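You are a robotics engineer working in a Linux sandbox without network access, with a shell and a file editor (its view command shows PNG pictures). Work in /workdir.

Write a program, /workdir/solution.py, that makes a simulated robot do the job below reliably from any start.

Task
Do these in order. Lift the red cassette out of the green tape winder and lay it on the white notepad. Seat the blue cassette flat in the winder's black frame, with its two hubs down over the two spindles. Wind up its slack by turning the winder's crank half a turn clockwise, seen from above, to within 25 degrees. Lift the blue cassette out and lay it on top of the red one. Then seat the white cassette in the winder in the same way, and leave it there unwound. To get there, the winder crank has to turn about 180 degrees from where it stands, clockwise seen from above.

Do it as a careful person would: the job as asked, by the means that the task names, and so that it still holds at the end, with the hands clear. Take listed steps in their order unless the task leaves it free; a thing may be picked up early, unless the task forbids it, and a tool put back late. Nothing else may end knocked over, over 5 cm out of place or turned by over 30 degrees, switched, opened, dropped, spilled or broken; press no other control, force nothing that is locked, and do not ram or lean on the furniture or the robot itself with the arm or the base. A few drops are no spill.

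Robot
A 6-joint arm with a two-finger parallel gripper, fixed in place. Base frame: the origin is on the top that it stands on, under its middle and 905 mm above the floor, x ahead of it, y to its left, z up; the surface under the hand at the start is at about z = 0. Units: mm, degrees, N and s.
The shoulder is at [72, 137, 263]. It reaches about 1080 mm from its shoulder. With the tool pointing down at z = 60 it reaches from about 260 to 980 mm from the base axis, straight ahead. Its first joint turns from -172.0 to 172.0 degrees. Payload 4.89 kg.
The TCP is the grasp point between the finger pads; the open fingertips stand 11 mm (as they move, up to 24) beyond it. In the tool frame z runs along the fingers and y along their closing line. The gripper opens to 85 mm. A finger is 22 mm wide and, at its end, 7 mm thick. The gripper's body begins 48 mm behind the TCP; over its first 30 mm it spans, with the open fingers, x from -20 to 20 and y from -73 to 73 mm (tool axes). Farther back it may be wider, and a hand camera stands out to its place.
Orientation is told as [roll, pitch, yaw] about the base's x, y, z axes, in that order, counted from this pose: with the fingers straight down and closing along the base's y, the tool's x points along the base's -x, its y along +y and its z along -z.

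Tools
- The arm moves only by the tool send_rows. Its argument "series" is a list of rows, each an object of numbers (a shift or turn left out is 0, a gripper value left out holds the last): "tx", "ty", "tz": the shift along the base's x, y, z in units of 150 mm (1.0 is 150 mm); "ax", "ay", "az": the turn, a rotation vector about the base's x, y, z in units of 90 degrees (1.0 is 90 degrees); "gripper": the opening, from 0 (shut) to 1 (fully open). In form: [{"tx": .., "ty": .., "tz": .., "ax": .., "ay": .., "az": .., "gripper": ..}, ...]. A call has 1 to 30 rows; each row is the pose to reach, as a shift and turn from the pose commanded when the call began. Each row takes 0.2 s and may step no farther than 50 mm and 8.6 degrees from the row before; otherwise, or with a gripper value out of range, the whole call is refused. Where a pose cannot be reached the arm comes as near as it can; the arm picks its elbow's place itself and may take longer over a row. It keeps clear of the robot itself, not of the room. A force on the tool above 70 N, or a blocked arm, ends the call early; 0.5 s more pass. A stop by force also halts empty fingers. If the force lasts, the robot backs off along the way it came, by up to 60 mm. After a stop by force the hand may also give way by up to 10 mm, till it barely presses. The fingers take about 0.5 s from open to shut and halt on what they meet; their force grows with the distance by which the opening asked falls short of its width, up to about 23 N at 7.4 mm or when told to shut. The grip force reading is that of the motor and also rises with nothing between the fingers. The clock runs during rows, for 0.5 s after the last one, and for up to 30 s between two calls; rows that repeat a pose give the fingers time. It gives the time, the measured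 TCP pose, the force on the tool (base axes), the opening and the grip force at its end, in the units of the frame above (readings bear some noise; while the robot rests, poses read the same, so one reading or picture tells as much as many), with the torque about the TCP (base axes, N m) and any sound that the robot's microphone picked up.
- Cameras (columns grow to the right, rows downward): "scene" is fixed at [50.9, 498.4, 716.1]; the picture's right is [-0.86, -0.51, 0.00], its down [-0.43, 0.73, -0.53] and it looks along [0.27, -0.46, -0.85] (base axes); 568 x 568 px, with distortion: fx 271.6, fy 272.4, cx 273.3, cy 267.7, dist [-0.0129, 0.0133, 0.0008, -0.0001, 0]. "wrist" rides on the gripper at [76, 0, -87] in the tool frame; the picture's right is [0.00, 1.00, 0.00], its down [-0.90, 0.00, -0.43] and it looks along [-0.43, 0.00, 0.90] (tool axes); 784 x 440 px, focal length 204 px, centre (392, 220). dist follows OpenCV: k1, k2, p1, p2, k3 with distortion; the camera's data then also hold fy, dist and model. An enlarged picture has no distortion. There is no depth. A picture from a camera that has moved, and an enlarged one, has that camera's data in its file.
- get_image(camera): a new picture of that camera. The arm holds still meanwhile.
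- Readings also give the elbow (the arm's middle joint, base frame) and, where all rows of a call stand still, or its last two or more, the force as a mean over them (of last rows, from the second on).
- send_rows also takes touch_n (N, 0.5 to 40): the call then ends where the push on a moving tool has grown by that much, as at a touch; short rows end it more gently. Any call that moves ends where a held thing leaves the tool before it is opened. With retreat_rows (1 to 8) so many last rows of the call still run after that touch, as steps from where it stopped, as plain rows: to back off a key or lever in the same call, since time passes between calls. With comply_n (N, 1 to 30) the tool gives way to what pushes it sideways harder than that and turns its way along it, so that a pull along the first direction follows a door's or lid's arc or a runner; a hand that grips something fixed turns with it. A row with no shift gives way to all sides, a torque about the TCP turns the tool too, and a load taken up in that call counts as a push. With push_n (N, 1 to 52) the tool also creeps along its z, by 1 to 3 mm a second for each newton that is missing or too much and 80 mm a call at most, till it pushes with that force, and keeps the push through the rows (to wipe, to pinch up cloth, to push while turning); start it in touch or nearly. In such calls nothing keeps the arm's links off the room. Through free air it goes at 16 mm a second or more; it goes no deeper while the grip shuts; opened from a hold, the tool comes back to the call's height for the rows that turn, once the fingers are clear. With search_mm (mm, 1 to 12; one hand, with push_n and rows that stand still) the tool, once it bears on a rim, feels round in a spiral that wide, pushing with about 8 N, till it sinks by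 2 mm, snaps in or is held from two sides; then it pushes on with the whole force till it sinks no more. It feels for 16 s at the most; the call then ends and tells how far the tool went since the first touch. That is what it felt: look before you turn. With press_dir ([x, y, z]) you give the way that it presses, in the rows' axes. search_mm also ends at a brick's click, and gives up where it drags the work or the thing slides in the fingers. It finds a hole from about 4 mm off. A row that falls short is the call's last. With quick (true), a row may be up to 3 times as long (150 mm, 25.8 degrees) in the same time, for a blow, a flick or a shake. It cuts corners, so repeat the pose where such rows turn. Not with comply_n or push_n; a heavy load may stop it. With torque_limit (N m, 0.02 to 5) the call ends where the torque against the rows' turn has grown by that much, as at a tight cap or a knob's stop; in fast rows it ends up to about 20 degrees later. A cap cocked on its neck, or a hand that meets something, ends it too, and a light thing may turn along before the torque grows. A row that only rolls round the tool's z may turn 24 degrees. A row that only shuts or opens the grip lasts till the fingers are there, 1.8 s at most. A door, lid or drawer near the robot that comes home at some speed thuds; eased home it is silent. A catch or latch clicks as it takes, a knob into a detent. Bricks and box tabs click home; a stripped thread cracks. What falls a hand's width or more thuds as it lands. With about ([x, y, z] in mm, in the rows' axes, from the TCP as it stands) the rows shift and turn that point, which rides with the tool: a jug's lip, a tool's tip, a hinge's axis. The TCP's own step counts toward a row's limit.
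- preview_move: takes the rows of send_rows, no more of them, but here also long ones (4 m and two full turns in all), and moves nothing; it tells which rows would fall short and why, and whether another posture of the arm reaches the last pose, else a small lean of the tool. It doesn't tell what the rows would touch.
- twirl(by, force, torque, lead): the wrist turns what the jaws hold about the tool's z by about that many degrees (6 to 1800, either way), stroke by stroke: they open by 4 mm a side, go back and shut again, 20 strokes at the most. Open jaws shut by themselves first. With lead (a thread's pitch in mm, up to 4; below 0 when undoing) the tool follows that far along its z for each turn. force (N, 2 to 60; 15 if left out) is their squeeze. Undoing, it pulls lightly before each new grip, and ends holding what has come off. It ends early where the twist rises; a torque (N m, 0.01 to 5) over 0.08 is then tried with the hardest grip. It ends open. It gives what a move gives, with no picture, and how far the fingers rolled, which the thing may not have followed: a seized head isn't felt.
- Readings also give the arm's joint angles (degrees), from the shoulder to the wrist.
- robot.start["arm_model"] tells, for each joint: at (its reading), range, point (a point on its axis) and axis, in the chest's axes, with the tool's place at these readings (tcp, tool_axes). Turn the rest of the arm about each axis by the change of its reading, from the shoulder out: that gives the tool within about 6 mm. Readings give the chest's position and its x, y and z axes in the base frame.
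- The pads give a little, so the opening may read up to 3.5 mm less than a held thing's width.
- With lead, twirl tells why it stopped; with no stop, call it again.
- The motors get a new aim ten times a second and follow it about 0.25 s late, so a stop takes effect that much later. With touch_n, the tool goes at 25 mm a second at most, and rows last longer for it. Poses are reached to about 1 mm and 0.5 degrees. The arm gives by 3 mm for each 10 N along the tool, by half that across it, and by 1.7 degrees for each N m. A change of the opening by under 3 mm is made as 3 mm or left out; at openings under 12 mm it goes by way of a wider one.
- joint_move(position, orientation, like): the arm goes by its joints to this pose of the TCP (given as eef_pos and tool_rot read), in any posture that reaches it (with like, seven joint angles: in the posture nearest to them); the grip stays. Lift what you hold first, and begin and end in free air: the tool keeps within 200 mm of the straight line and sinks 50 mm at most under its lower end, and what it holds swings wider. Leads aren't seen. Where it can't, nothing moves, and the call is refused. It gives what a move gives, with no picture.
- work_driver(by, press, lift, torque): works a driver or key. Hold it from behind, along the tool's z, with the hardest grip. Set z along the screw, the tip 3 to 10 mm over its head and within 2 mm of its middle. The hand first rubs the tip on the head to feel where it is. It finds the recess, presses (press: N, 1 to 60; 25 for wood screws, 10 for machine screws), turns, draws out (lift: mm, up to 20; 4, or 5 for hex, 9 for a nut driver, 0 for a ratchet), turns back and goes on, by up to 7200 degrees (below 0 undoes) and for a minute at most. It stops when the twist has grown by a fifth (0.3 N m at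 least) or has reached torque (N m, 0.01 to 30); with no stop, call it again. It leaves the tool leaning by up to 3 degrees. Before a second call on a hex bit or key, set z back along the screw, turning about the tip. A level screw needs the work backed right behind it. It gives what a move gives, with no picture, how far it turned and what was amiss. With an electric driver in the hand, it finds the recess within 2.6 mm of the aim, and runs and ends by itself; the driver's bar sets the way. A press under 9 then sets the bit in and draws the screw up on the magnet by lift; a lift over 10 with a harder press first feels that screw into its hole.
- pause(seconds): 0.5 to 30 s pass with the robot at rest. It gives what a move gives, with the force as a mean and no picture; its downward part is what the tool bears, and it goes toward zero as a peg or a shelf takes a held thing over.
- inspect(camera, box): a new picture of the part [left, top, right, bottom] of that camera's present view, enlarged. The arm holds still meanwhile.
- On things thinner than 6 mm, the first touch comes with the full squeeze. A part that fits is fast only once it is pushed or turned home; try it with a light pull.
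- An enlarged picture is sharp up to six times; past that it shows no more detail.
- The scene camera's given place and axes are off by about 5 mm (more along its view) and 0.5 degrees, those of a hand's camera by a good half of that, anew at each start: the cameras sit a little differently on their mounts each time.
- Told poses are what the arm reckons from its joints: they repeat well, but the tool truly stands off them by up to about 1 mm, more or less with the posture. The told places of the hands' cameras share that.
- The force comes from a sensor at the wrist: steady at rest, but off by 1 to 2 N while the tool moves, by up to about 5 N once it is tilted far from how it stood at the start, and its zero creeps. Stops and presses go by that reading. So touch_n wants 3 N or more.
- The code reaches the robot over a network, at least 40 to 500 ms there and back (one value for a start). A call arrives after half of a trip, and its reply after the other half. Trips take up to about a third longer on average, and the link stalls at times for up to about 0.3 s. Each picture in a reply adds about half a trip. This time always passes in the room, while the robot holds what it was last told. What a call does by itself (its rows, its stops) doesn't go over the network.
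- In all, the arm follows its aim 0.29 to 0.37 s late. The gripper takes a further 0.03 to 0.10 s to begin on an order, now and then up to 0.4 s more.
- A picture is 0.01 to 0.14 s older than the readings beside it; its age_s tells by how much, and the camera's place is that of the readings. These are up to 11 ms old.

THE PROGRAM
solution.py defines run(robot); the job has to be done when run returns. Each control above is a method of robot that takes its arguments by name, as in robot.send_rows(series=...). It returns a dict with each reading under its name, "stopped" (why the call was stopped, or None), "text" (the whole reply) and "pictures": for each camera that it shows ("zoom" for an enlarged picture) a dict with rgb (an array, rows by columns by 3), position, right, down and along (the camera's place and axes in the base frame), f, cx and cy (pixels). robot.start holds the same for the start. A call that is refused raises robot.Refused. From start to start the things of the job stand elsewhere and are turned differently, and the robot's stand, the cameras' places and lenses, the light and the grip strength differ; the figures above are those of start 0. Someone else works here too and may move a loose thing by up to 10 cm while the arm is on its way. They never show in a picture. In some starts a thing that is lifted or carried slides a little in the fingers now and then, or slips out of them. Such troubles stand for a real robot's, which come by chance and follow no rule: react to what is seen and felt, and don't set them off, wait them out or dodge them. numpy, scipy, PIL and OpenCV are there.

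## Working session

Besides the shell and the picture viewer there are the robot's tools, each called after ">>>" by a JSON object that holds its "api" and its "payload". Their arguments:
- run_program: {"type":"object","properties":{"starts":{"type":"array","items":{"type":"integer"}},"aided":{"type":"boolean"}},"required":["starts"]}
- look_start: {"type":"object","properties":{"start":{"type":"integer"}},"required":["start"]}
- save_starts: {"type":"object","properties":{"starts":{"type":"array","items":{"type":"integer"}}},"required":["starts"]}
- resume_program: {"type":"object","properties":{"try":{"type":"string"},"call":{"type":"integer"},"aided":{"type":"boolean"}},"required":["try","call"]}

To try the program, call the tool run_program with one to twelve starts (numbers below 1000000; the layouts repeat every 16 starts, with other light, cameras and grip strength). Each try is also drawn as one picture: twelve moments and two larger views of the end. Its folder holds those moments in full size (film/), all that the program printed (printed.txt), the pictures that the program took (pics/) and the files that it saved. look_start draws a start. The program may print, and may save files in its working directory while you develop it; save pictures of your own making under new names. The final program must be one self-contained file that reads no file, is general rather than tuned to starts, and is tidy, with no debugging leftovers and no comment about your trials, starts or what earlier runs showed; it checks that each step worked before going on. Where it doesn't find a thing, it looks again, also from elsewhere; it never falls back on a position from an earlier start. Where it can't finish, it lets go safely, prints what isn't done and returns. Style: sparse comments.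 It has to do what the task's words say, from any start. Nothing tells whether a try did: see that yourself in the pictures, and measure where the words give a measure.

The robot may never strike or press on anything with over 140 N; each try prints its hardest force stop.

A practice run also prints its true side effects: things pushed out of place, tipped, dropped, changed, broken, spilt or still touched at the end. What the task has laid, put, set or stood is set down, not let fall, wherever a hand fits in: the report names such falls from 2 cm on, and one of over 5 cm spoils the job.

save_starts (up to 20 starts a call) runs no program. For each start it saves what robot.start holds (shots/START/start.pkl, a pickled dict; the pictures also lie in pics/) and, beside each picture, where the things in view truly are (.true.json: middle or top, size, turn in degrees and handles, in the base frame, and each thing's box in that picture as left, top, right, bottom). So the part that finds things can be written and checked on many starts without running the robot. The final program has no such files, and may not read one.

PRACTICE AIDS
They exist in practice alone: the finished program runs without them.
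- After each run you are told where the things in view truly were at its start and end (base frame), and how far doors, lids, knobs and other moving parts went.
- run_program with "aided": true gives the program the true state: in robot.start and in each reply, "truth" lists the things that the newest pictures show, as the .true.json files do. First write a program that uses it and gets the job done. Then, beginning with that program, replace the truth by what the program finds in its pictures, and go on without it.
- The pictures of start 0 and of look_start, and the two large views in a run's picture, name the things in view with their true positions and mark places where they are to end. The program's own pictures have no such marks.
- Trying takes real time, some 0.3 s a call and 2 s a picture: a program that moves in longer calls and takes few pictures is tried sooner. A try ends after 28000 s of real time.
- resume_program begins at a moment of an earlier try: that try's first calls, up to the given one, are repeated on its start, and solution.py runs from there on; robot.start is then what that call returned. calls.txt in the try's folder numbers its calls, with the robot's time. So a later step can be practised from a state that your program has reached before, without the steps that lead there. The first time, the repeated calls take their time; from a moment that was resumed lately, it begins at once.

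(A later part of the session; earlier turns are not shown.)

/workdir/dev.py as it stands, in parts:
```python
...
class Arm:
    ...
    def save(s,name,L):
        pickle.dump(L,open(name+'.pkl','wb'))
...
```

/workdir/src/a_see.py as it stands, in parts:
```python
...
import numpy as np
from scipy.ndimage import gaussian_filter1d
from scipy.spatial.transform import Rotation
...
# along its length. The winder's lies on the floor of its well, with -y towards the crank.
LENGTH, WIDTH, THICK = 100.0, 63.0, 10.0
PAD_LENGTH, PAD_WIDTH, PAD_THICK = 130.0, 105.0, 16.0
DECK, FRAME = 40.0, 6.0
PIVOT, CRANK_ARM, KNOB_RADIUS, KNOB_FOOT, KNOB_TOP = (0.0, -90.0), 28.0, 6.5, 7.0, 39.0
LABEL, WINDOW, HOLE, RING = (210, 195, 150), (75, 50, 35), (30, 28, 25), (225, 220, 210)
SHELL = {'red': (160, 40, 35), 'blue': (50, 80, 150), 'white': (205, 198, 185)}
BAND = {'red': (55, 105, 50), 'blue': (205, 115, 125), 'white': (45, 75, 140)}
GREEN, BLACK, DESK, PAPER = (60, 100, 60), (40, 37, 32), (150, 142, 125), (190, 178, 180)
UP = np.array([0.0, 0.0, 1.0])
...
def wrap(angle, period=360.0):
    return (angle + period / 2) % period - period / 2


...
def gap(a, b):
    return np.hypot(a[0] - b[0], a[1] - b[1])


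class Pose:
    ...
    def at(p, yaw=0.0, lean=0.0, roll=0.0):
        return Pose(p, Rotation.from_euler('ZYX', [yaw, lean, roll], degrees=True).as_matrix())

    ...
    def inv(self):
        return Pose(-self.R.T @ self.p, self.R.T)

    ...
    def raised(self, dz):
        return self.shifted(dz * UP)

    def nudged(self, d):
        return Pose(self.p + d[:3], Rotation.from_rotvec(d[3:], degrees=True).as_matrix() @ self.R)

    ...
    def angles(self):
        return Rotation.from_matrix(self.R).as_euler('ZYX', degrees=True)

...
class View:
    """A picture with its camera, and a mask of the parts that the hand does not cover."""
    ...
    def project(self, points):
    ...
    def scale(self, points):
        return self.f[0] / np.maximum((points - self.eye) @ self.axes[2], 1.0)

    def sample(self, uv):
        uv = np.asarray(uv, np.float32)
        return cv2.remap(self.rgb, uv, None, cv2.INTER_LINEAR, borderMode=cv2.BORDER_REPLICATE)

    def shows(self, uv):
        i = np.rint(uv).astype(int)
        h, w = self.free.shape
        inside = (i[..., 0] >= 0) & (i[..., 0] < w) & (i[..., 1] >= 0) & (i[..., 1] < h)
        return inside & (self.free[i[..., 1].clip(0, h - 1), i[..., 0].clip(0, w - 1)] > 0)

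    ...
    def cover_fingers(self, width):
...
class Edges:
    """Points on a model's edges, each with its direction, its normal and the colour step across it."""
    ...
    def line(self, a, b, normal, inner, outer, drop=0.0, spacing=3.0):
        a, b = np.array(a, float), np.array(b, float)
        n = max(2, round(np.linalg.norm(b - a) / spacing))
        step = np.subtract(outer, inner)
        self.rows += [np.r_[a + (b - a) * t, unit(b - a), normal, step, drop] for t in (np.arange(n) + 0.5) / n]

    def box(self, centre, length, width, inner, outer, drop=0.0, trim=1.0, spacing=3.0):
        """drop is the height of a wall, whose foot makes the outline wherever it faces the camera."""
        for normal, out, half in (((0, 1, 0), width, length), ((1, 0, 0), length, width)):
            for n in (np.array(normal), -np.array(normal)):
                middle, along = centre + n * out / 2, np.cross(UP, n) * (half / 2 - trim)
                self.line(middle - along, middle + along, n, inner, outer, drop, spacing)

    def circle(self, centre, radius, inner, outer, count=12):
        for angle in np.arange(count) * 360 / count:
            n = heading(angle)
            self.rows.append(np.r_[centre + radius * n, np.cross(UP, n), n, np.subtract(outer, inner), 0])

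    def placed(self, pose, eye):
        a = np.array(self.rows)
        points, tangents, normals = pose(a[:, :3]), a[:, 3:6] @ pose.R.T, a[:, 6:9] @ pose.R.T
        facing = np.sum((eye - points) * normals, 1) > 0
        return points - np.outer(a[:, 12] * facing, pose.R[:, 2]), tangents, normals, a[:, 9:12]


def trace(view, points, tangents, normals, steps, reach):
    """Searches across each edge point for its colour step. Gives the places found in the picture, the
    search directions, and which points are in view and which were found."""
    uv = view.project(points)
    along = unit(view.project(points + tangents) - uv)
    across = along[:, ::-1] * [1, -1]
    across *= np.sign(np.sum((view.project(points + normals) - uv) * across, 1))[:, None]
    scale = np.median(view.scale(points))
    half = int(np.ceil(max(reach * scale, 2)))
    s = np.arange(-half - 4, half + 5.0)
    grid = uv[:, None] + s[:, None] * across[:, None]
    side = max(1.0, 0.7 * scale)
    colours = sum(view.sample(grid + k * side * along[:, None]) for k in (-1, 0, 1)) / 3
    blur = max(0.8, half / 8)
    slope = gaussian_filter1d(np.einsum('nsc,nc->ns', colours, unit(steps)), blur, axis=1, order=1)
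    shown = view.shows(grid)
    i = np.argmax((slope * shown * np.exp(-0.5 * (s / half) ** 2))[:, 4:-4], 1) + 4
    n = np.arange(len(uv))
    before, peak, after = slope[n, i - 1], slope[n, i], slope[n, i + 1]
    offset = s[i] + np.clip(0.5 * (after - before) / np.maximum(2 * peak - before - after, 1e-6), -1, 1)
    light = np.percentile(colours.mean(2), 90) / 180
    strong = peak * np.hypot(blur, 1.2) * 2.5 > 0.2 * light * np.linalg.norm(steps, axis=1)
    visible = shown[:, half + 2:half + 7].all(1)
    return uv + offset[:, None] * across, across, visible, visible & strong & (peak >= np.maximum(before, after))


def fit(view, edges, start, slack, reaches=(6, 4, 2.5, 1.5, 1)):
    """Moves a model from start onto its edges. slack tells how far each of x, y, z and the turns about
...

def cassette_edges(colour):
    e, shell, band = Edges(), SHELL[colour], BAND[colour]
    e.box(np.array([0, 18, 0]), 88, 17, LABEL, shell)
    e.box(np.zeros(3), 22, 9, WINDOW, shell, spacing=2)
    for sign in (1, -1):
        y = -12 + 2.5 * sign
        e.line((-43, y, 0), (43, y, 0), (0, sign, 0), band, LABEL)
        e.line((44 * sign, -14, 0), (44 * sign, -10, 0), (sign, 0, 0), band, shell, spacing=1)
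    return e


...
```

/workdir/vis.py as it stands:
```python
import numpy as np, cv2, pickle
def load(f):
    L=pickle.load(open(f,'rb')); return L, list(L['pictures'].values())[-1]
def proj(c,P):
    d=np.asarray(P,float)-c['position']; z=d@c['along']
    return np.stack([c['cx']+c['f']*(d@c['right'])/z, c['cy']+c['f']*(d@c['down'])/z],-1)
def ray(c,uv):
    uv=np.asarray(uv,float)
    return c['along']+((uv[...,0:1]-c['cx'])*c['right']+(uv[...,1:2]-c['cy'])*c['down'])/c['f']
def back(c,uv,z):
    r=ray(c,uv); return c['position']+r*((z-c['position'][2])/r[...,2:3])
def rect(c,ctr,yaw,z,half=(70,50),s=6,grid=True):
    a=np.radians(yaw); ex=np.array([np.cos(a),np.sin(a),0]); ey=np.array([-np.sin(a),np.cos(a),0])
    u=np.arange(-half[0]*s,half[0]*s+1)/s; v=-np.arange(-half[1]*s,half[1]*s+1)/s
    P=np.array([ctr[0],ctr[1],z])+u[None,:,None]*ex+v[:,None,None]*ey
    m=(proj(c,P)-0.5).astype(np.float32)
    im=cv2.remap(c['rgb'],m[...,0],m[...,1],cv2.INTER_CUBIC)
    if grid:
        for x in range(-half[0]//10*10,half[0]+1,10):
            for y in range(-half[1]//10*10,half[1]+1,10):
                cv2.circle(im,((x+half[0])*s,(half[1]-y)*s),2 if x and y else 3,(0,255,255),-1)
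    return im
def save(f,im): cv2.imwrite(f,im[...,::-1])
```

View /workdir/tmp/a.png

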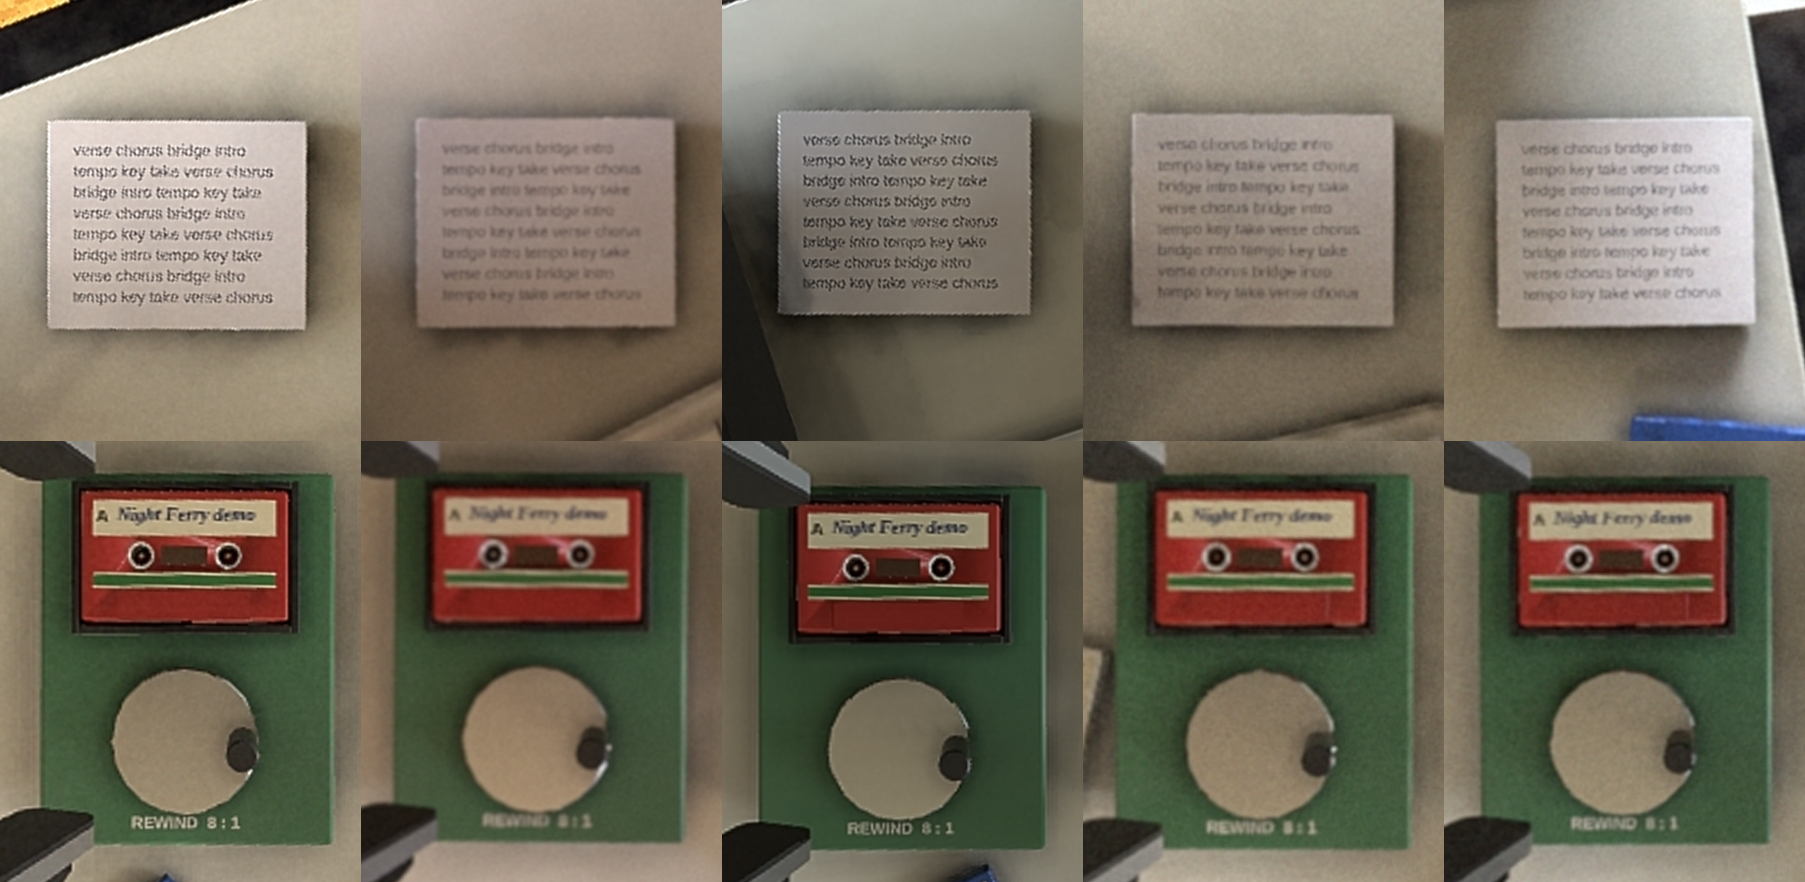

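```bash
cd /workdir && python3 - <<'E'
s=open('src/a_see.py').read()
i=s.index('def cassette_edges')
open('src/a_see.py','w').write(s[:i].rstrip()+'\n')
E
cat > src/b_things.py <<'E'


# ---------------------------------------------------------------- the things

def tones(rgb, light):
    """Brightness and two hues, in a form that the strength and tint of the light only shift."""
    v = np.log(rgb + 20)
    return np.stack([light * v.mean(-1), v[..., 0] - v[..., 1], v[..., 2] - v[..., 1]], -1).astype(np.float32)


class Model:
    """A thing as it looks from above: a small picture to search for, and its edges."""

    def __init__(self, name, size, ground, cell, light, centre=(0.0, 0.0), period=360):
        self.name, self.cell, self.light, self.centre, self.period = name, cell, light, centre, period
        self.size = np.rint(np.array(size) / cell).astype(int)
        x, y = ((np.arange(4 * n) + 0.5) * cell / 4 - n * cell / 2 for n in self.size)
        self.x, self.y = np.meshgrid(x + centre[0], y + centre[1])
        self.canvas = np.full(self.x.shape + (3,), ground, np.float32)
        self.edges = Edges()

    def paint_box(self, x, y, length, width, colour):
        self.canvas[(abs(self.x - x) < length / 2) & (abs(self.y - y) < width / 2)] = colour

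    def paint_disc(self, x, y, radius, colour):
        self.canvas[np.hypot(self.x - x, self.y - y) < radius] = colour

    def paint_cassette(self, colour):
        self.paint_box(0, 0, LENGTH, WIDTH, SHELL[colour])
        self.paint_box(0, 18, 88, 17, LABEL)
        self.paint_box(0, 18, 70, 5, np.multiply(LABEL, 0.75))
        self.paint_box(0, -12, 88, 7, LABEL)
        self.paint_box(0, -12, 88, 5, BAND[colour])
        self.paint_box(0, 0, 22, 9, WINDOW)
        for x in (-HUB, HUB):
            self.paint_disc(x, 0, 6.4, RING)
            self.paint_disc(x, 0, 4.6, HOLE)

    def template(self):
        return tones(cv2.GaussianBlur(cv2.resize(self.canvas, tuple(self.size), interpolation=cv2.INTER_AREA),
                                      (0, 0), 0.6), self.light)


def cassette_model(colour):
    m, shell, band = Model(colour, (LENGTH + 8, WIDTH + 8), DESK, 2.0, 1.0), SHELL[colour], BAND[colour]
    m.paint_cassette(colour)
    m.edges.box(np.zeros(3), 22, 9, WINDOW, shell, spacing=2)
    for sign in (1, -1):
        y = -12 + 2.5 * sign
        m.edges.line((-43, y, 0), (43, y, 0), (0, sign, 0), band, LABEL)
        m.edges.line((44 * sign, -14, 0), (44 * sign, -10, 0), (sign, 0, 0), band, shell, spacing=1)
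    m.edges.box(np.array([0, 18, 0]), 88, 17, LABEL, shell)
    return m


def winder_model():
    m = Model('winder', (174, 214), DESK, 4.0, 0.5, centre=(0.0, -50.0))
    m.paint_box(0, -50, *BODY, GREEN)
    m.paint_box(0, 0, 110, 73, BLACK)
    m.paint_cassette('red')
    m.paint_disc(*PIVOT, 36, DESK)
    m.edges.box(FRAME * UP, 110, 73, BLACK, GREEN, drop=FRAME, trim=3)
    m.edges.box(np.array([0, -50, -1]), BODY[0] - 1, BODY[1] - 1, (0, 60, 0), (60, 30, 40), trim=8, spacing=12)
    return m


def pad_model():
    m = Model('notepad', (PAD_LENGTH + 24, PAD_WIDTH + 24), DESK, 3.0, 0.25, period=180)
    m.paint_box(0, 0, PAD_LENGTH, PAD_WIDTH, PAPER)
    m.paint_box(0, 0, 100, 82, np.multiply(PAPER, 0.9))
    m.edges.box(np.zeros(3), PAD_LENGTH, PAD_WIDTH, PAPER, DESK, trim=3)
    return m


def search(view, model, around, radius, count=4):
    """The level poses near a point, at its height, at which the picture is most like the model."""
    n = int((radius + np.hypot(*model.size) * model.cell / 2) / model.cell)
    steps = (np.arange(4 * n + 2) - 2 * n - 0.5) * model.cell / 2
    uv = view.project(around + np.stack([*np.meshgrid(steps, steps), np.zeros((len(steps),) * 2)], -1))
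    size = (2 * n + 1,) * 2
    plan = tones(cv2.resize(view.sample(uv), size, interpolation=cv2.INTER_AREA), model.light)
    shown = cv2.resize(view.shows(uv).astype(np.float32), size, interpolation=cv2.INTER_AREA) > 0.99
    if not shown.any():
        return []
    plan[~shown] = np.median(plan[shown], 0)
    plan += np.random.default_rng(0).normal(0, 0.01, plan.shape).astype(np.float32)
    template, peaks = model.template(), []
    for yaw in range(0, model.period, 10):
        turned = cv2.warpAffine(plan, cv2.getRotationMatrix2D((n, n), yaw, 1), size, borderMode=cv2.BORDER_REPLICATE)
        likeness = cv2.matchTemplate(turned, template, cv2.TM_CCOEFF_NORMED)
        rows, columns = np.nonzero((likeness == cv2.dilate(likeness, np.ones((9, 9)))) & (likeness > 0.25))
        for row, column in zip(rows, columns):
            spot = (np.array([column, row]) + (model.size - 1) / 2 - n) * model.cell - model.centre
            peaks.append((likeness[row, column], Pose.at(Pose.at(around, yaw)([*spot, 0]), yaw)))
    best = []
    for likeness, pose in sorted(peaks, key=lambda peak: -peak[0]):
        if len(best) < count and all(gap(pose.p, other.p) > 15 or abs(wrap(pose.yaw - other.yaw, model.period)) > 25
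                                     for _, other in best):
            best.append((likeness, pose))
    return best


CASSETTES = {colour: cassette_model(colour) for colour in SHELL}
WINDER, PAD = winder_model(), pad_model()
E
python3 - <<'E'
s=open('/workdir/src/a_see.py').read()
s=s.replace("LENGTH, WIDTH, THICK = 100.0, 63.0, 10.0","LENGTH, WIDTH, THICK, HUB = 100.0, 63.0, 10.0, 21.0").replace("DECK, FRAME = 40.0, 6.0","BODY, DECK, FRAME = (150.0, 190.0), 40.0, 6.0")
open('/workdir/src/a_see.py','w').write(s)
E
cat > lib.py <<'E'
import glob,pickle,json
exec(''.join(open(f).read() for f in sorted(glob.glob('/workdir/src/*.py'))))
from vis import load,save
S=[0,3,5,6,8,10,12,14,15,20]
def well(s): 
    return Pose.at([520,-200,40],180) if s%16 not in(5,10,13) else Pose.at([(520-200)/2**.5,(-520-200)/2**.5,40],135)
def hand(L): return Pose(L['eef_pos'],Rotation.from_euler('xyz',L['tool_rot'],degrees=True).as_matrix())
def truths(s):
    out={}
    fs=glob.glob(f'/workdir/shots/{s%16}/pics/*.true.json')
    for f in fs:
        T=json.load(open(f)); T=T if isinstance(T,list) else T.get('things')
        for t in T:
            if t['name']=='notepad': out['notepad']=Pose.at(t['centre'][:2]+[16],t['yaw'])
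            if t['name']=='cassette' and t['centre'][2]<20: out[tuple(t['centre'])]=Pose.at(t['centre'][:2]+[10],t['yaw'])
    return out
E
cat > t2.py <<'E'
from lib import *
import time
for s in range(16):
    L=pickle.load(open(f'shots/{s}/start.pkl','rb')); W=well(s); line='%2d'%s
    for cam in('wrist','scene'):
        v=View(L['pictures'][cam])
        if cam=='wrist': v.cover_fingers(85)
        t=time.time()
        c=search(v,WINDER,np.r_[L['eef_pos'][:2],44],700)
        line+=' | '+cam
        for l,p in c[:2]:
            F=fit(v,WINDER.edges,p.raised(-4),[20,20,3,.5,.5,10],(12,8,5,3))
            line+=' (%.2f d%4.0f a%4.0f s%.2f v%.2f d%3.0f)'%(l,gap(p.p,W.p),wrap(p.yaw-W.yaw),F.score,F.seen,gap(F.pose.p,W.p))
    print(line,'%.1f'%(time.time()-t))
E
python3 t2.py
```

```text
 0 | wrist (0.78 d   5 a   0 s0.83 v0.98 d  4) (0.41 d  10 a  30 s0.14 v1.00 d 11) | scene (0.72 d  13 a   0 s0.46 v1.00 d  8) (0.46 d  10 a  30 s0.18 v1.00 d  8) 0.8
 1 | wrist (0.81 d   6 a   0 s0.66 v1.00 d  3) (0.51 d   5 a-180 s0.55 v1.00 d 11) | scene (0.78 d   3 a   0 s0.45 v1.00 d  7) (0.43 d   8 a  30 s0.23 v1.00 d  6) 0.8
 2 | wrist (0.76 d   7 a   0 s0.78 v0.98 d  3) (0.42 d   7 a  30 s0.15 v1.00 d  5) | scene (0.68 d   7 a   0 s0.43 v1.00 d 11) (0.49 d  15 a  30 s0.30 v1.00 d 18) 0.8
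 3 | wrist (0.37 d 269 a 160 s0.11 v0.87 d258) (0.34 d 262 a 150 s0.11 v0.81 d253) | scene (0.73 d   2 a   0 s0.46 v1.00 d  4) (0.46 d   9 a  30 s0.15 v1.00 d 11) 0.8
 4 | wrist (0.77 d  12 a   0 s0.57 v0.98 d  6) (0.41 d   3 a  30 s0.16 v1.00 d  4) | scene (0.69 d  11 a   0 s0.52 v1.00 d  3) (0.44 d   7 a  30 s0.30 v1.00 d  9) 0.8
 5 | wrist (0.86 d   3 a   5 s0.29 v1.00 d  1) (0.44 d   2 a 175 s0.30 v0.98 d  1) | scene (0.80 d   3 a   5 s0.54 v1.00 d  6) (0.50 d   7 a-175 s0.46 v1.00 d  5) 0.9
 6 | wrist (0.89 d   4 a   0 s0.55 v1.00 d  5) (0.44 d   3 a-180 s0.46 v1.00 d  3) | scene (0.77 d  20 a   0 s0.47 v1.00 d 14) (0.42 d  15 a  30 s0.23 v1.00 d 16) 0.8
 7 | wrist (0.75 d   3 a   0 s0.62 v0.96 d  3) (0.43 d   3 a-180 s0.55 v1.00 d  3) | scene (0.67 d  14 a   0 s0.46 v1.00 d 13) (0.49 d  14 a  30 s0.35 v1.00 d 22) 0.8
 8 | wrist (0.91 d   2 a   0 s0.51 v1.00 d  3) (0.46 d   2 a-180 s0.49 v1.00 d  3) | scene (0.77 d   5 a   0 s0.68 v1.00 d  9) (0.43 d  14 a  30 s0.22 v1.00 d 13) 0.9
 9 | wrist (0.41 d 264 a 170 s0.29 v0.85 d269) (0.40 d 258 a 170 s0.09 v0.81 d267) | scene (0.79 d  13 a   0 s0.60 v1.00 d 10) (0.41 d   5 a  30 s0.23 v1.00 d  1) 0.8
10 | wrist (0.48 d   8 a  -5 s0.29 v0.34 d  6) (0.31 d  23 a -25 s0.20 v0.36 d 15) | scene (0.80 d   7 a   5 s0.61 v1.00 d  8) (0.48 d   7 a-175 s0.46 v1.00 d  9) 0.9
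11 | wrist (0.90 d   3 a   0 s0.59 v1.00 d  5) (0.47 d   3 a-180 s0.40 v1.00 d  5) | scene (0.77 d   8 a   0 s0.48 v1.00 d  6) (0.43 d  10 a-180 s0.41 v1.00 d 16) 0.9
12 | wrist (0.74 d   2 a   0 s0.68 v1.00 d  3) (0.41 d  19 a-180 s0.45 v0.99 d 26) | scene (0.70 d  26 a   0 s0.48 v1.00 d 19) (0.46 d  17 a  30 s0.26 v1.00 d 20) 0.9
13 | wrist (0.68 d   4 a   5 s0.57 v0.93 d  3) (0.49 d   4 a 175 s0.51 v1.00 d  3) | scene (0.82 d   0 a  -5 s0.59 v1.00 d  1) (0.47 d   4 a 175 s0.50 v1.00 d  1) 0.9
14 | wrist (0.80 d   5 a   0 s0.74 v1.00 d  2) (0.41 d  19 a-180 s0.39 v1.00 d 23) | scene (0.73 d   6 a   0 s0.45 v1.00 d  6) (0.45 d   4 a  30 s0.15 v1.00 d  6) 0.8
15 | wrist (0.88 d   4 a   0 s0.61 v1.00 d  2) (0.44 d   7 a-180 s0.40 v1.00 d  1) | scene (0.77 d   5 a   0 s0.38 v1.00 d  7) (0.41 d  13 a  30 s0.19 v1.00 d 14) 0.9
```

```bash
cd /workdir && cat >> lib.py <<'E'
def overlay(v,edges,pose,k=2,crop=True):
    pts,t,n,st=edges.placed(pose,v.eye); tg,ac,vis,fo=trace(v,pts,t,n,st,1)
    uv=v.project(pts); sc=v.scale(pts); e=np.abs(np.sum((uv-tg)*ac,1))/sc
    im=v.rgb.clip(0,255).astype(np.uint8).copy(); im[v.free==0]//=2
    im=cv2.resize(im,None,fx=k,fy=k,interpolation=cv2.INTER_CUBIC)
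    for p,a,b,ee,s in zip(uv,vis,fo,e,sc):
        if not a: continue
        c=(0,255,0) if b and ee<max(.7,.7/s) else (255,255,0) if b else (255,0,255)
        cv2.circle(im,tuple(np.rint((p+.5)*k-.5).astype(int).tolist()),1,c,-1)
    if crop:
        lo=np.maximum((uv.min(0)-15)*k,0).astype(int); hi=((uv.max(0)+15)*k).astype(int); im=im[lo[1]:hi[1],lo[0]:hi[0]]
    return im
def sheet(ims,n,f):
    w=max(i.shape[1] for i in ims);h=max(i.shape[0] for i in ims)
    m=np.zeros((h*((len(ims)+n-1)//n),w*n,3),np.uint8)
    for i,im in enumerate(ims): m[h*(i//n):h*(i//n)+im.shape[0],w*(i%n):w*(i%n)+im.shape[1]]=im
    save(f,m)
B=pickle.load(open('/workdir/bundle.pkl','rb'))
def viewof(s,k):
    L,p=load(f'/workdir/runs/008_start{s}/{k}.pkl'); v=View(p,B[s][:3]); v.cover_fingers(L['width']); return L,v
E
cat > t3.py <<'E'
from lib import *
for s in S:
    T=truths(s); line='%2d'%s
    for k in('surv1','surv2','pad','cas0','cas1'):
        L,v=viewof(s,k); line+='\n   '+k
        for name,m in [('notepad',PAD),('blue',CASSETTES['blue']),('white',CASSETTES['white'])]:
            if k=='pad' and name!='notepad' or k[:3]=='cas' and name=='notepad': continue
            c=search(v,m,np.r_[L['eef_pos'][:2],16 if name=='notepad' else 10],400 if k[0]=='s' else 150)
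            line+=' | '+name[0]
            for l,p in c[:2]:
                F=fit(v,m.edges,p,[10,10,2,1,1,10],(8,6,4,2.5,1.5,1))
                d=min(gap(F.pose.p,q.p) for q in T.values())
                line+=' (%.2f s%.2f v%.1f d%3.0f)'%(l,F.score,F.seen,d)
    print(line)
E
python3 t3.py | head -36
```

```text
Traceback (most recent call last):
  File "/workdir/t3.py", line 5, in <module>
    L,v=viewof(s,k); line+='\n   '+k
        ~~~~~~^^^^^
  File "/workdir/lib.py", line 36, in viewof
    L,p=load(f'/workdir/runs/008_start{s}/{k}.pkl'); v=View(p,B[s][:3]); v.cover_fingers(L['width']); return L,v
                                                                                         ~^^^^^^^^^
KeyError: 'width'
```

```bash
cd /workdir && python3 - <<'E'
from lib import *
L,p=load('runs/008_start0/surv1.pkl'); print({k:(v if k not in('truth','pictures') else 0) for k,v in L.items()}); print({k:v for k,v in p.items() if k!='rgb'})
L,p=load('runs/008_start0/cas0.pkl'); print({k:(v if k not in('truth','pictures') else 0) for k,v in L.items()}); print({k:v for k,v in p.items() if k!='rgb'})
L=pickle.load(open('shots/0/start.pkl','rb')); print(list(L))
E
sed -i "s/L\['width'\]); return/85); return/" lib.py; python3 t3.py | head -36
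```

```text
{'stopped': None, 'text': 'taken', 'taken': '', 'truth': 0, 'pictures': 0}
{'position': array([573.9,   0. , 336.7]), 'right': array([-6.0e-04,  1.0e+00, -1.4e-03]), 'down': array([0.9038, 0.0013, 0.4281]), 'along': array([ 0.4281, -0.0011, -0.9038]), 'f': 203.8, 'cx': 392.0, 'cy': 220.0, 'age_s': 0.096}
{'stopped': None, 'text': '2.00 times; it has an f, cx and cy of its own', '2.00 times; it has an f, cx and cy of its own': '', 'truth': 0, 'pictures': 0}
{'position': array([496.3, -16.3, 206.6]), 'right': array([-0.6296,  0.7769,  0.0027]), 'down': array([0.704 , 0.5691, 0.4247]), 'along': array([ 0.3285,  0.2693, -0.9053]), 'f': 407.6, 'cx': 392.0, 'cy': 240.0, 'age_s': 0.095}
['stopped', 'text', 'clock', 'eef_pos', 'tool_rot', 'force', 'torque', 'width', 'finger_force', 'joint angles', 'elbow', 'chest position', 'chest axes', 'pictures', 'arm_model']Traceback (most recent call last):
  File "/workdir/t3.py", line 8, in <module>
    c=search(v,m,np.r_[L['eef_pos'][:2],16 if name=='notepad' else 10],400 if k[0]=='s' else 150)
                       ~^^^^^^^^^^^
KeyError: 'eef_pos'
```

```bash
cd /workdir && sed -i "s/np.r_\[L\['eef_pos'\]\[:2\],/np.r_[(v.eye+v.axes[2]*v.eye[2]*.6)[:2],/" t3.py; python3 t3.py | head -36
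```

```text
 0
   surv1 | n (0.49 s0.26 v1.0 d266) (0.44 s0.00 v0.0 d227) | b (0.85 s0.70 v1.0 d  1) (0.45 s0.12 v0.6 d385) | w (0.79 s0.74 v1.0 d  3) (0.41 s0.23 v1.0 d 32)
   surv2 | n (0.62 s1.00 v1.0 d  1) (0.44 s0.48 v1.0 d 18) | b (0.83 s0.59 v1.0 d  1) (0.51 s0.42 v1.0 d 23) | w (0.42 s0.37 v1.0 d 41) (0.39 s0.22 v1.0 d 33)
   pad | n (0.66 s1.00 v1.0 d  0) (0.46 s0.52 v1.0 d 17)
   cas0 | b (0.88 s1.00 v1.0 d  0) (0.52 s0.44 v1.0 d 24) | w (0.38 s0.20 v1.0 d 31) (0.36 s0.09 v0.6 d 82)
   cas1 | b (0.39 s1.00 v0.4 d  1) (0.36 s0.49 v0.8 d 27) | w (0.84 s0.65 v1.0 d  2) (0.53 s0.49 v1.0 d 14)
 3
   surv1 | n (0.53 s0.21 v0.6 d314) (0.42 s0.26 v0.3 d100) | b (0.80 s0.43 v1.0 d  2) (0.50 s0.25 v1.0 d 21) | w (0.64 s0.68 v0.9 d  1) (0.43 s0.25 v1.0 d 44)
   surv2 | n (0.49 s1.00 v1.0 d  2) (0.40 s0.45 v1.0 d 16) | b (0.43 s0.00 v0.2 d195) (0.42 s0.00 v0.2 d234) | w (0.42 s0.20 v1.0 d 52) (0.36 s0.12 v1.0 d287)
   pad | n (0.48 s0.99 v1.0 d  1) (0.38 s0.06 v1.0 d129)
   cas0 | b (0.88 s0.77 v1.0 d  2) (0.50 s0.37 v1.0 d 23) | w (0.38 s0.22 v1.0 d 42) (0.33 s0.20 v1.0 d 30)
   cas1 | b (0.58 s0.91 v0.8 d  1) (0.38 s0.00 v0.3 d168) | w (0.73 s0.83 v1.0 d  1) (0.40 s0.08 v0.8 d 35)
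 5
   surv1 | n (0.44 s0.40 v0.6 d404) (0.42 s0.00 v0.0 d272) | b (0.78 s0.69 v1.0 d  3) (0.45 s0.12 v0.5 d426) | w (0.72 s0.69 v1.0 d  4) (0.42 s0.22 v1.0 d 34)
   surv2 | n (0.51 s0.97 v1.0 d  3) (0.38 s0.00 v0.0 d259) | b (0.77 s0.51 v1.0 d  3) (0.49 s0.36 v1.0 d 24) | w (0.42 s0.10 v1.0 d 39) (0.36 s0.78 v0.3 d 41)
   pad | n (0.51 s0.99 v1.0 d  2) (0.36 s0.07 v1.0 d 11)
   cas0 | b (0.85 s0.82 v1.0 d  2) (0.50 s0.39 v1.0 d 25) | w (0.73 s0.59 v0.8 d  2) (0.44 s0.46 v0.7 d 15)
   cas1 | b (0.80 s0.93 v1.0 d  1) (0.46 s0.42 v1.0 d 24) | w (0.80 s0.65 v1.0 d  1) (0.39 s0.22 v1.0 d 31)
 6
   surv1 | n (0.49 s0.46 v0.8 d343) (0.43 s0.00 v0.0 d272) | b (0.78 s0.68 v1.0 d  2) (0.46 s0.24 v1.0 d 24) | w (0.72 s0.77 v1.0 d  1) (0.39 s0.57 v1.0 d 14)
   surv2 | n (0.40 s1.00 v1.0 d  2) (0.39 s0.00 v0.0 d332) | b (0.81 s0.69 v1.0 d  1) (0.52 s0.43 v1.0 d 23) | w (0.42 s0.22 v1.0 d 43) (0.36 s0.10 v1.0 d 36)
   pad | n (0.39 s1.00 v1.0 d  1) (0.33 s0.49 v1.0 d 79)
   cas0 | b (0.85 s1.00 v1.0 d  0) (0.51 s0.41 v1.0 d 24) | w (0.35 s0.15 v1.0 d 33) (0.33 s0.22 v1.0 d 41)
   cas1 | b (0.30 s0.72 v0.2 d171) (0.25 s0.06 v1.0 d 38) | w (0.73 s0.98 v1.0 d  0) (0.36 s0.00 v0.8 d 58)
 8
   surv1 | n (0.43 s0.12 v0.6 d312) (0.43 s0.00 v0.0 d259) | b (0.82 s0.36 v1.0 d  1) (0.52 s0.19 v1.0 d 22) | w (0.62 s0.62 v1.0 d  1) (0.38 s0.34 v1.0 d212)
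   surv2 | n (0.57 s1.00 v1.0 d  2) (0.43 s0.46 v1.0 d 19) | b (0.71 s0.54 v0.9 d  5) (0.47 s0.40 v1.0 d 28) | w (0.34 s0.15 v1.0 d 36) (0.33 s0.38 v1.0 d211)
   pad | n (0.59 s0.99 v1.0 d  0) (0.42 s0.27 v0.9 d128)
   cas0 | b (0.82 s0.80 v1.0 d  1) (0.53 s0.20 v1.0 d 21) | w (0.60 s0.77 v0.7 d  0) (0.42 s0.48 v0.8 d 12)
   cas1 | b (0.73 s0.85 v1.0 d  0) (0.52 s0.17 v1.0 d 21) | w (0.70 s0.74 v1.0 d  0) (0.38 s0.20 v1.0 d 41)
10
   surv1 | n (0.46 s0.23 v0.6 d358) (0.40 s0.00 v0.0 d421) | b (0.71 s0.46 v1.0 d  1) (0.49 s0.25 v0.9 d 20) | w (0.70 s0.71 v1.0 d  2) (0.38 s0.18 v1.0 d 88)
   surv2 | n (0.54 s1.00 v1.0 d  2) (0.40 s0.47 v1.0 d 18) | b (0.60 s0.42 v0.7 d  1) (0.42 s0.00 v0.3 d 87) | w (0.48 s0.45 v0.7 d  4) (0.37 s0.27 v0.9 d263)
   pad | n (0.55 s0.99 v1.0 d  1) (0.40 s0.49 v1.0 d 18)
   cas0 | b (0.85 s0.77 v1.0 d  1) (0.54 s0.21 v1.0 d 21) | w (0.37 s0.16 v0.8 d 63) (0.33 s0.19 v1.0 d 49)
   cas1 | b (0.30 s0.14 v0.9 d210) (0.28 s0.25 v1.0 d 45) | w (0.76 s0.72 v1.0 d  1) (0.32 s0.37 v1.0 d  1)
```

```bash
cd /workdir && cat > t4.py <<'E'
from lib import *
ims=[]
for s in (0,3,5,8,10,12,14,15):
    for name in('blue','white'):
        m=CASSETTES[name]; best=None
        for k in('cas0','cas1'):
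            L,v=viewof(s,k)
            c=search(v,m,np.r_[(v.eye+v.axes[2]*v.eye[2]*.42)[:2],10],40)
            if c and (best is None or c[0][0]>best[0]): best=(*c[0],v)
        l,p,v=best
        F=fit(v,m.edges,p,[10,10,5,3,3,10],(8,6,4,2.5,1.5,1))
        print(s,name,'%.2f %.2f'%(l,F.score),F.pose.p.round(1),F.pose.angles.round(1))
        ims.append(overlay(v,m.edges,F.pose,2))
sheet(ims,4,'tmp/a.png')
E
python3 t4.py
```

```text
0 blue 0.88 1.00 [554.9  31.9   9.3] [39.5 -0.1  0.8]
0 white 0.83 0.66 [747.7  71.7  10.8] [109.   -1.1  -0.6]
3 blue 0.86 0.77 [661.5  91.5  10.6] [127.9  -0.4   0.6]
3 white 0.71 0.85 [801.1  95.5   7.9] [-55.8   0.2   1.1]
5 blue 0.83 0.90 [ 454.4 -316.4    9. ] [-22.    0.1   0.6]
5 white 0.76 0.67 [ 541.6 -417.2    8.7] [66.9 -0.9  1. ]
8 blue 0.82 0.81 [645.6  17.4  11. ] [-108.2   -0.3    0.6]
8 white 0.71 0.84 [749.7  31.1   8. ] [-106.     0.5   -0. ]
10 blue 0.85 0.78 [ 427.6 -280.    11.1] [-108.1    0.5    0.8]
10 white 0.76 0.74 [ 384.  -542.6    8.6] [32.4 -0.2  0.8]
12 blue 0.87 0.85 [541.7  16.7  10.1] [108.6  -0.4   0.8]
12 white 0.72 0.75 [ 646.5 -104.     9.6] [87.3  1.   0.7]
14 blue 0.70 0.80 [420.9  93.6  11.3] [-104.    -0.2    1. ]
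14 white 0.88 0.88 [866.5  46.2   9.3] [-40.9   0.2  -0.2]
15 blue 0.76 0.98 [548.4 113.5   9.2] [-87.1  -0.1   0.4]
15 white 0.73 0.88 [755.7  74.8   8.7] [-44.3   0.3  -0.1]
```

View /workdir/tmp/a.png

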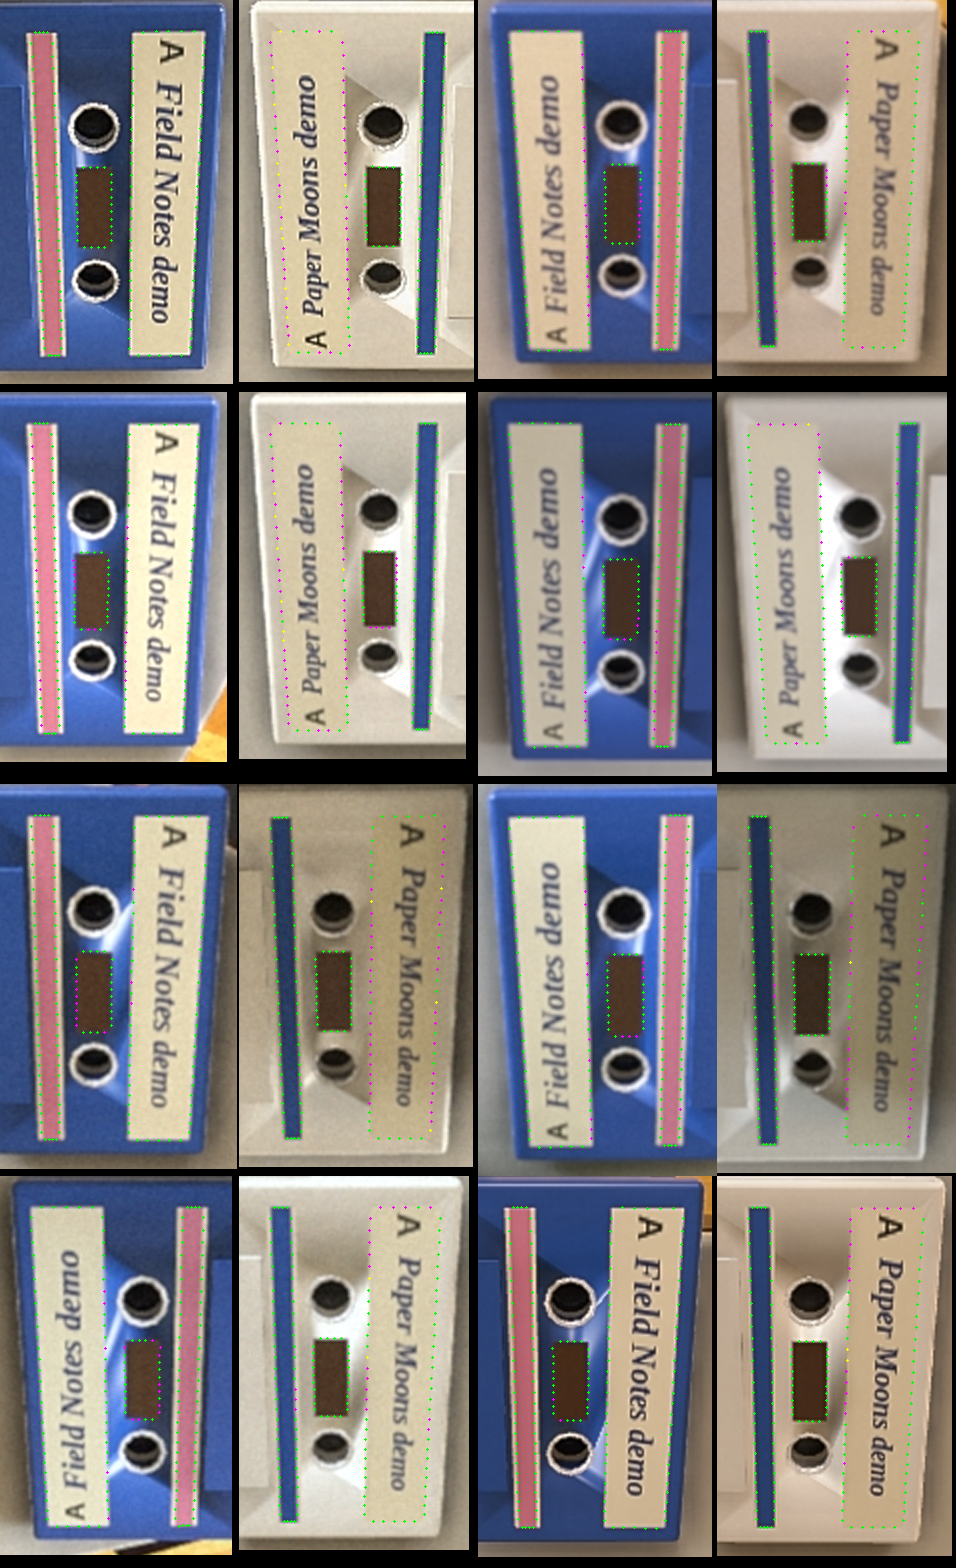

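```bash
cd /workdir && python3 - <<'E'
s=open('/workdir/src/a_see.py').read()
s=s.replace("""    i = np.argmax((slope * shown * np.exp(-0.5 * (s / half) ** 2))[:, 4:-4], 1) + 4
""","""    crest = shown & (slope >= maximum_filter1d(slope, 3, axis=1))
    i = np.argmax((slope * crest * np.exp(-0.5 * (s / half) ** 2))[:, 4:-4], 1) + 4
""").replace("visible & strong & (peak >= np.maximum(before, after))","visible & strong & crest[n, i]").replace("import gaussian_filter1d","import gaussian_filter1d, maximum_filter1d")
open('/workdir/src/a_see.py','w').write(s)
s=open('/workdir/src/b_things.py').read()
s=s.replace("""    m.edges.box(np.array([0, 18, 0]), 88, 17, LABEL, shell)
""","""    m.edges.box(np.array([0, 18, 0]), 88, 17, LABEL, np.subtract(shell, 11 if colour == 'white' else 0))
""")
open('/workdir/src/b_things.py','w').write(s)
E
python3 t4.py; ls runs/004_start0; cat > t5.py <<'E'
from lib import *
ims=[]
for s in (0,3,5,6,8,10):
    for k in('wind','red0'):
        L,v=viewof(s,k); W=well(s)
        F=fit(v,WINDER.edges,W.nudged(np.array([3,-2,0,0,0,2])),[10,10,1,.3,.3,10],(8,6,4,2.5,1.5,1))
        print(s,k,'%.2f %.2f'%(F.score,F.seen),(W.inv()*F.pose).p.round(1),(W.inv()*F.pose).angles.round(1))
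        ims.append(overlay(v,WINDER.edges,F.pose,3 if k=='wind' else 1)[:600,:600])
sheet(ims[::2]+ims[1::2],3,'tmp/a.png')
E
python3 t5.py
```

```text
0 blue 0.88 1.00 [554.9  31.9   9.3] [39.5 -0.1  0.8]
0 white 0.83 1.00 [747.8  71.5   9.9] [ 1.089e+02 -1.000e-01 -7.000e-01]
3 blue 0.86 1.00 [661.6  91.4  10.1] [127.9  -0.2   0.9]
3 white 0.71 1.00 [800.9  95.7   8.2] [-55.7   0.1   1.3]
5 blue 0.83 1.00 [ 454.5 -316.4    8.7] [-22.   -0.    0.8]
5 white 0.76 0.96 [ 541.5 -417.4    7.9] [66.8 -0.1  1.2]
8 blue 0.82 0.99 [645.5  17.3  11.4] [-108.1   -0.6    0.6]
8 white 0.71 1.00 [749.7  30.9   8.6] [-106.     0.2    0.2]
10 blue 0.85 0.99 [ 427.6 -280.3   10.3] [-1.081e+02  1.000e-01  1.100e+00]
10 white 0.76 0.99 [ 383.7 -542.7    9.3] [32.4  0.3  0.7]
12 blue 0.87 1.00 [541.7  16.6   9.5] [ 1.087e+02 -1.000e-01  1.300e+00]
12 white 0.72 0.98 [ 646.6 -103.8    8.9] [87.3  0.4  1. ]
14 blue 0.70 0.97 [421.   93.8  10.8] [-1.04e+02  1.00e-01  1.20e+00]
14 white 0.88 0.98 [866.4  46.2   9.4] [-40.9  -0.1   0.1]
15 blue 0.76 1.00 [548.4 113.5   9.1] [-87.1  -0.2   0.4]
15 white 0.73 1.00 [755.6  74.9   8.8] [-44.3   0.2  -0.1]
a.pkl
b.pkl
c.pkl
calls.txt
d.pkl
e.pkl
f.pkl
film
film.png
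g.pkl
h.pkl
i.pkl
pics
printed.txt
solution.py
0 wind 0.78 0.94 [-0.2  0.2 -0.1] [-0.1  0.1  0.8]
0 red0 0.86 0.93 [0.1 0.3 0.5] [-0.1 -0.5  0.3]
3 wind 0.76 0.93 [ 0.6  0.5 -1. ] [-0.2 -0.2  0.5]
3 red0 0.66 0.94 [-0.7  0.1 -1.6] [-0.5 -0.3  0.1]
5 wind 0.63 0.95 [-0.1  1.7 -2.4] [-0.  -0.2  0.4]
5 red0 0.74 0.95 [-0.3  1.1 -1.8] [-0.6 -0.4  0.3]
6 wind 0.68 0.94 [-1.5  0.5 -1.6] [ 0.  -0.2  0.6]
6 red0 0.65 0.93 [-1.5  0.1 -0.4] [-0.1 -0.2  0.5]
8 wind 0.78 0.95 [-0.2  0.3 -1.4] [-0.1 -0.4  0.1]
8 red0 0.64 0.93 [-0.6 -0.2 -0.6] [-0.4 -0.3  0. ]
10 wind 0.65 0.93 [-1.1 -0.9 -1.5] [-0.3 -0.1  0.4]
10 red0 0.68 0.92 [-0.8 -1.1 -0.8] [-0.2 -0.2  0.2]
```

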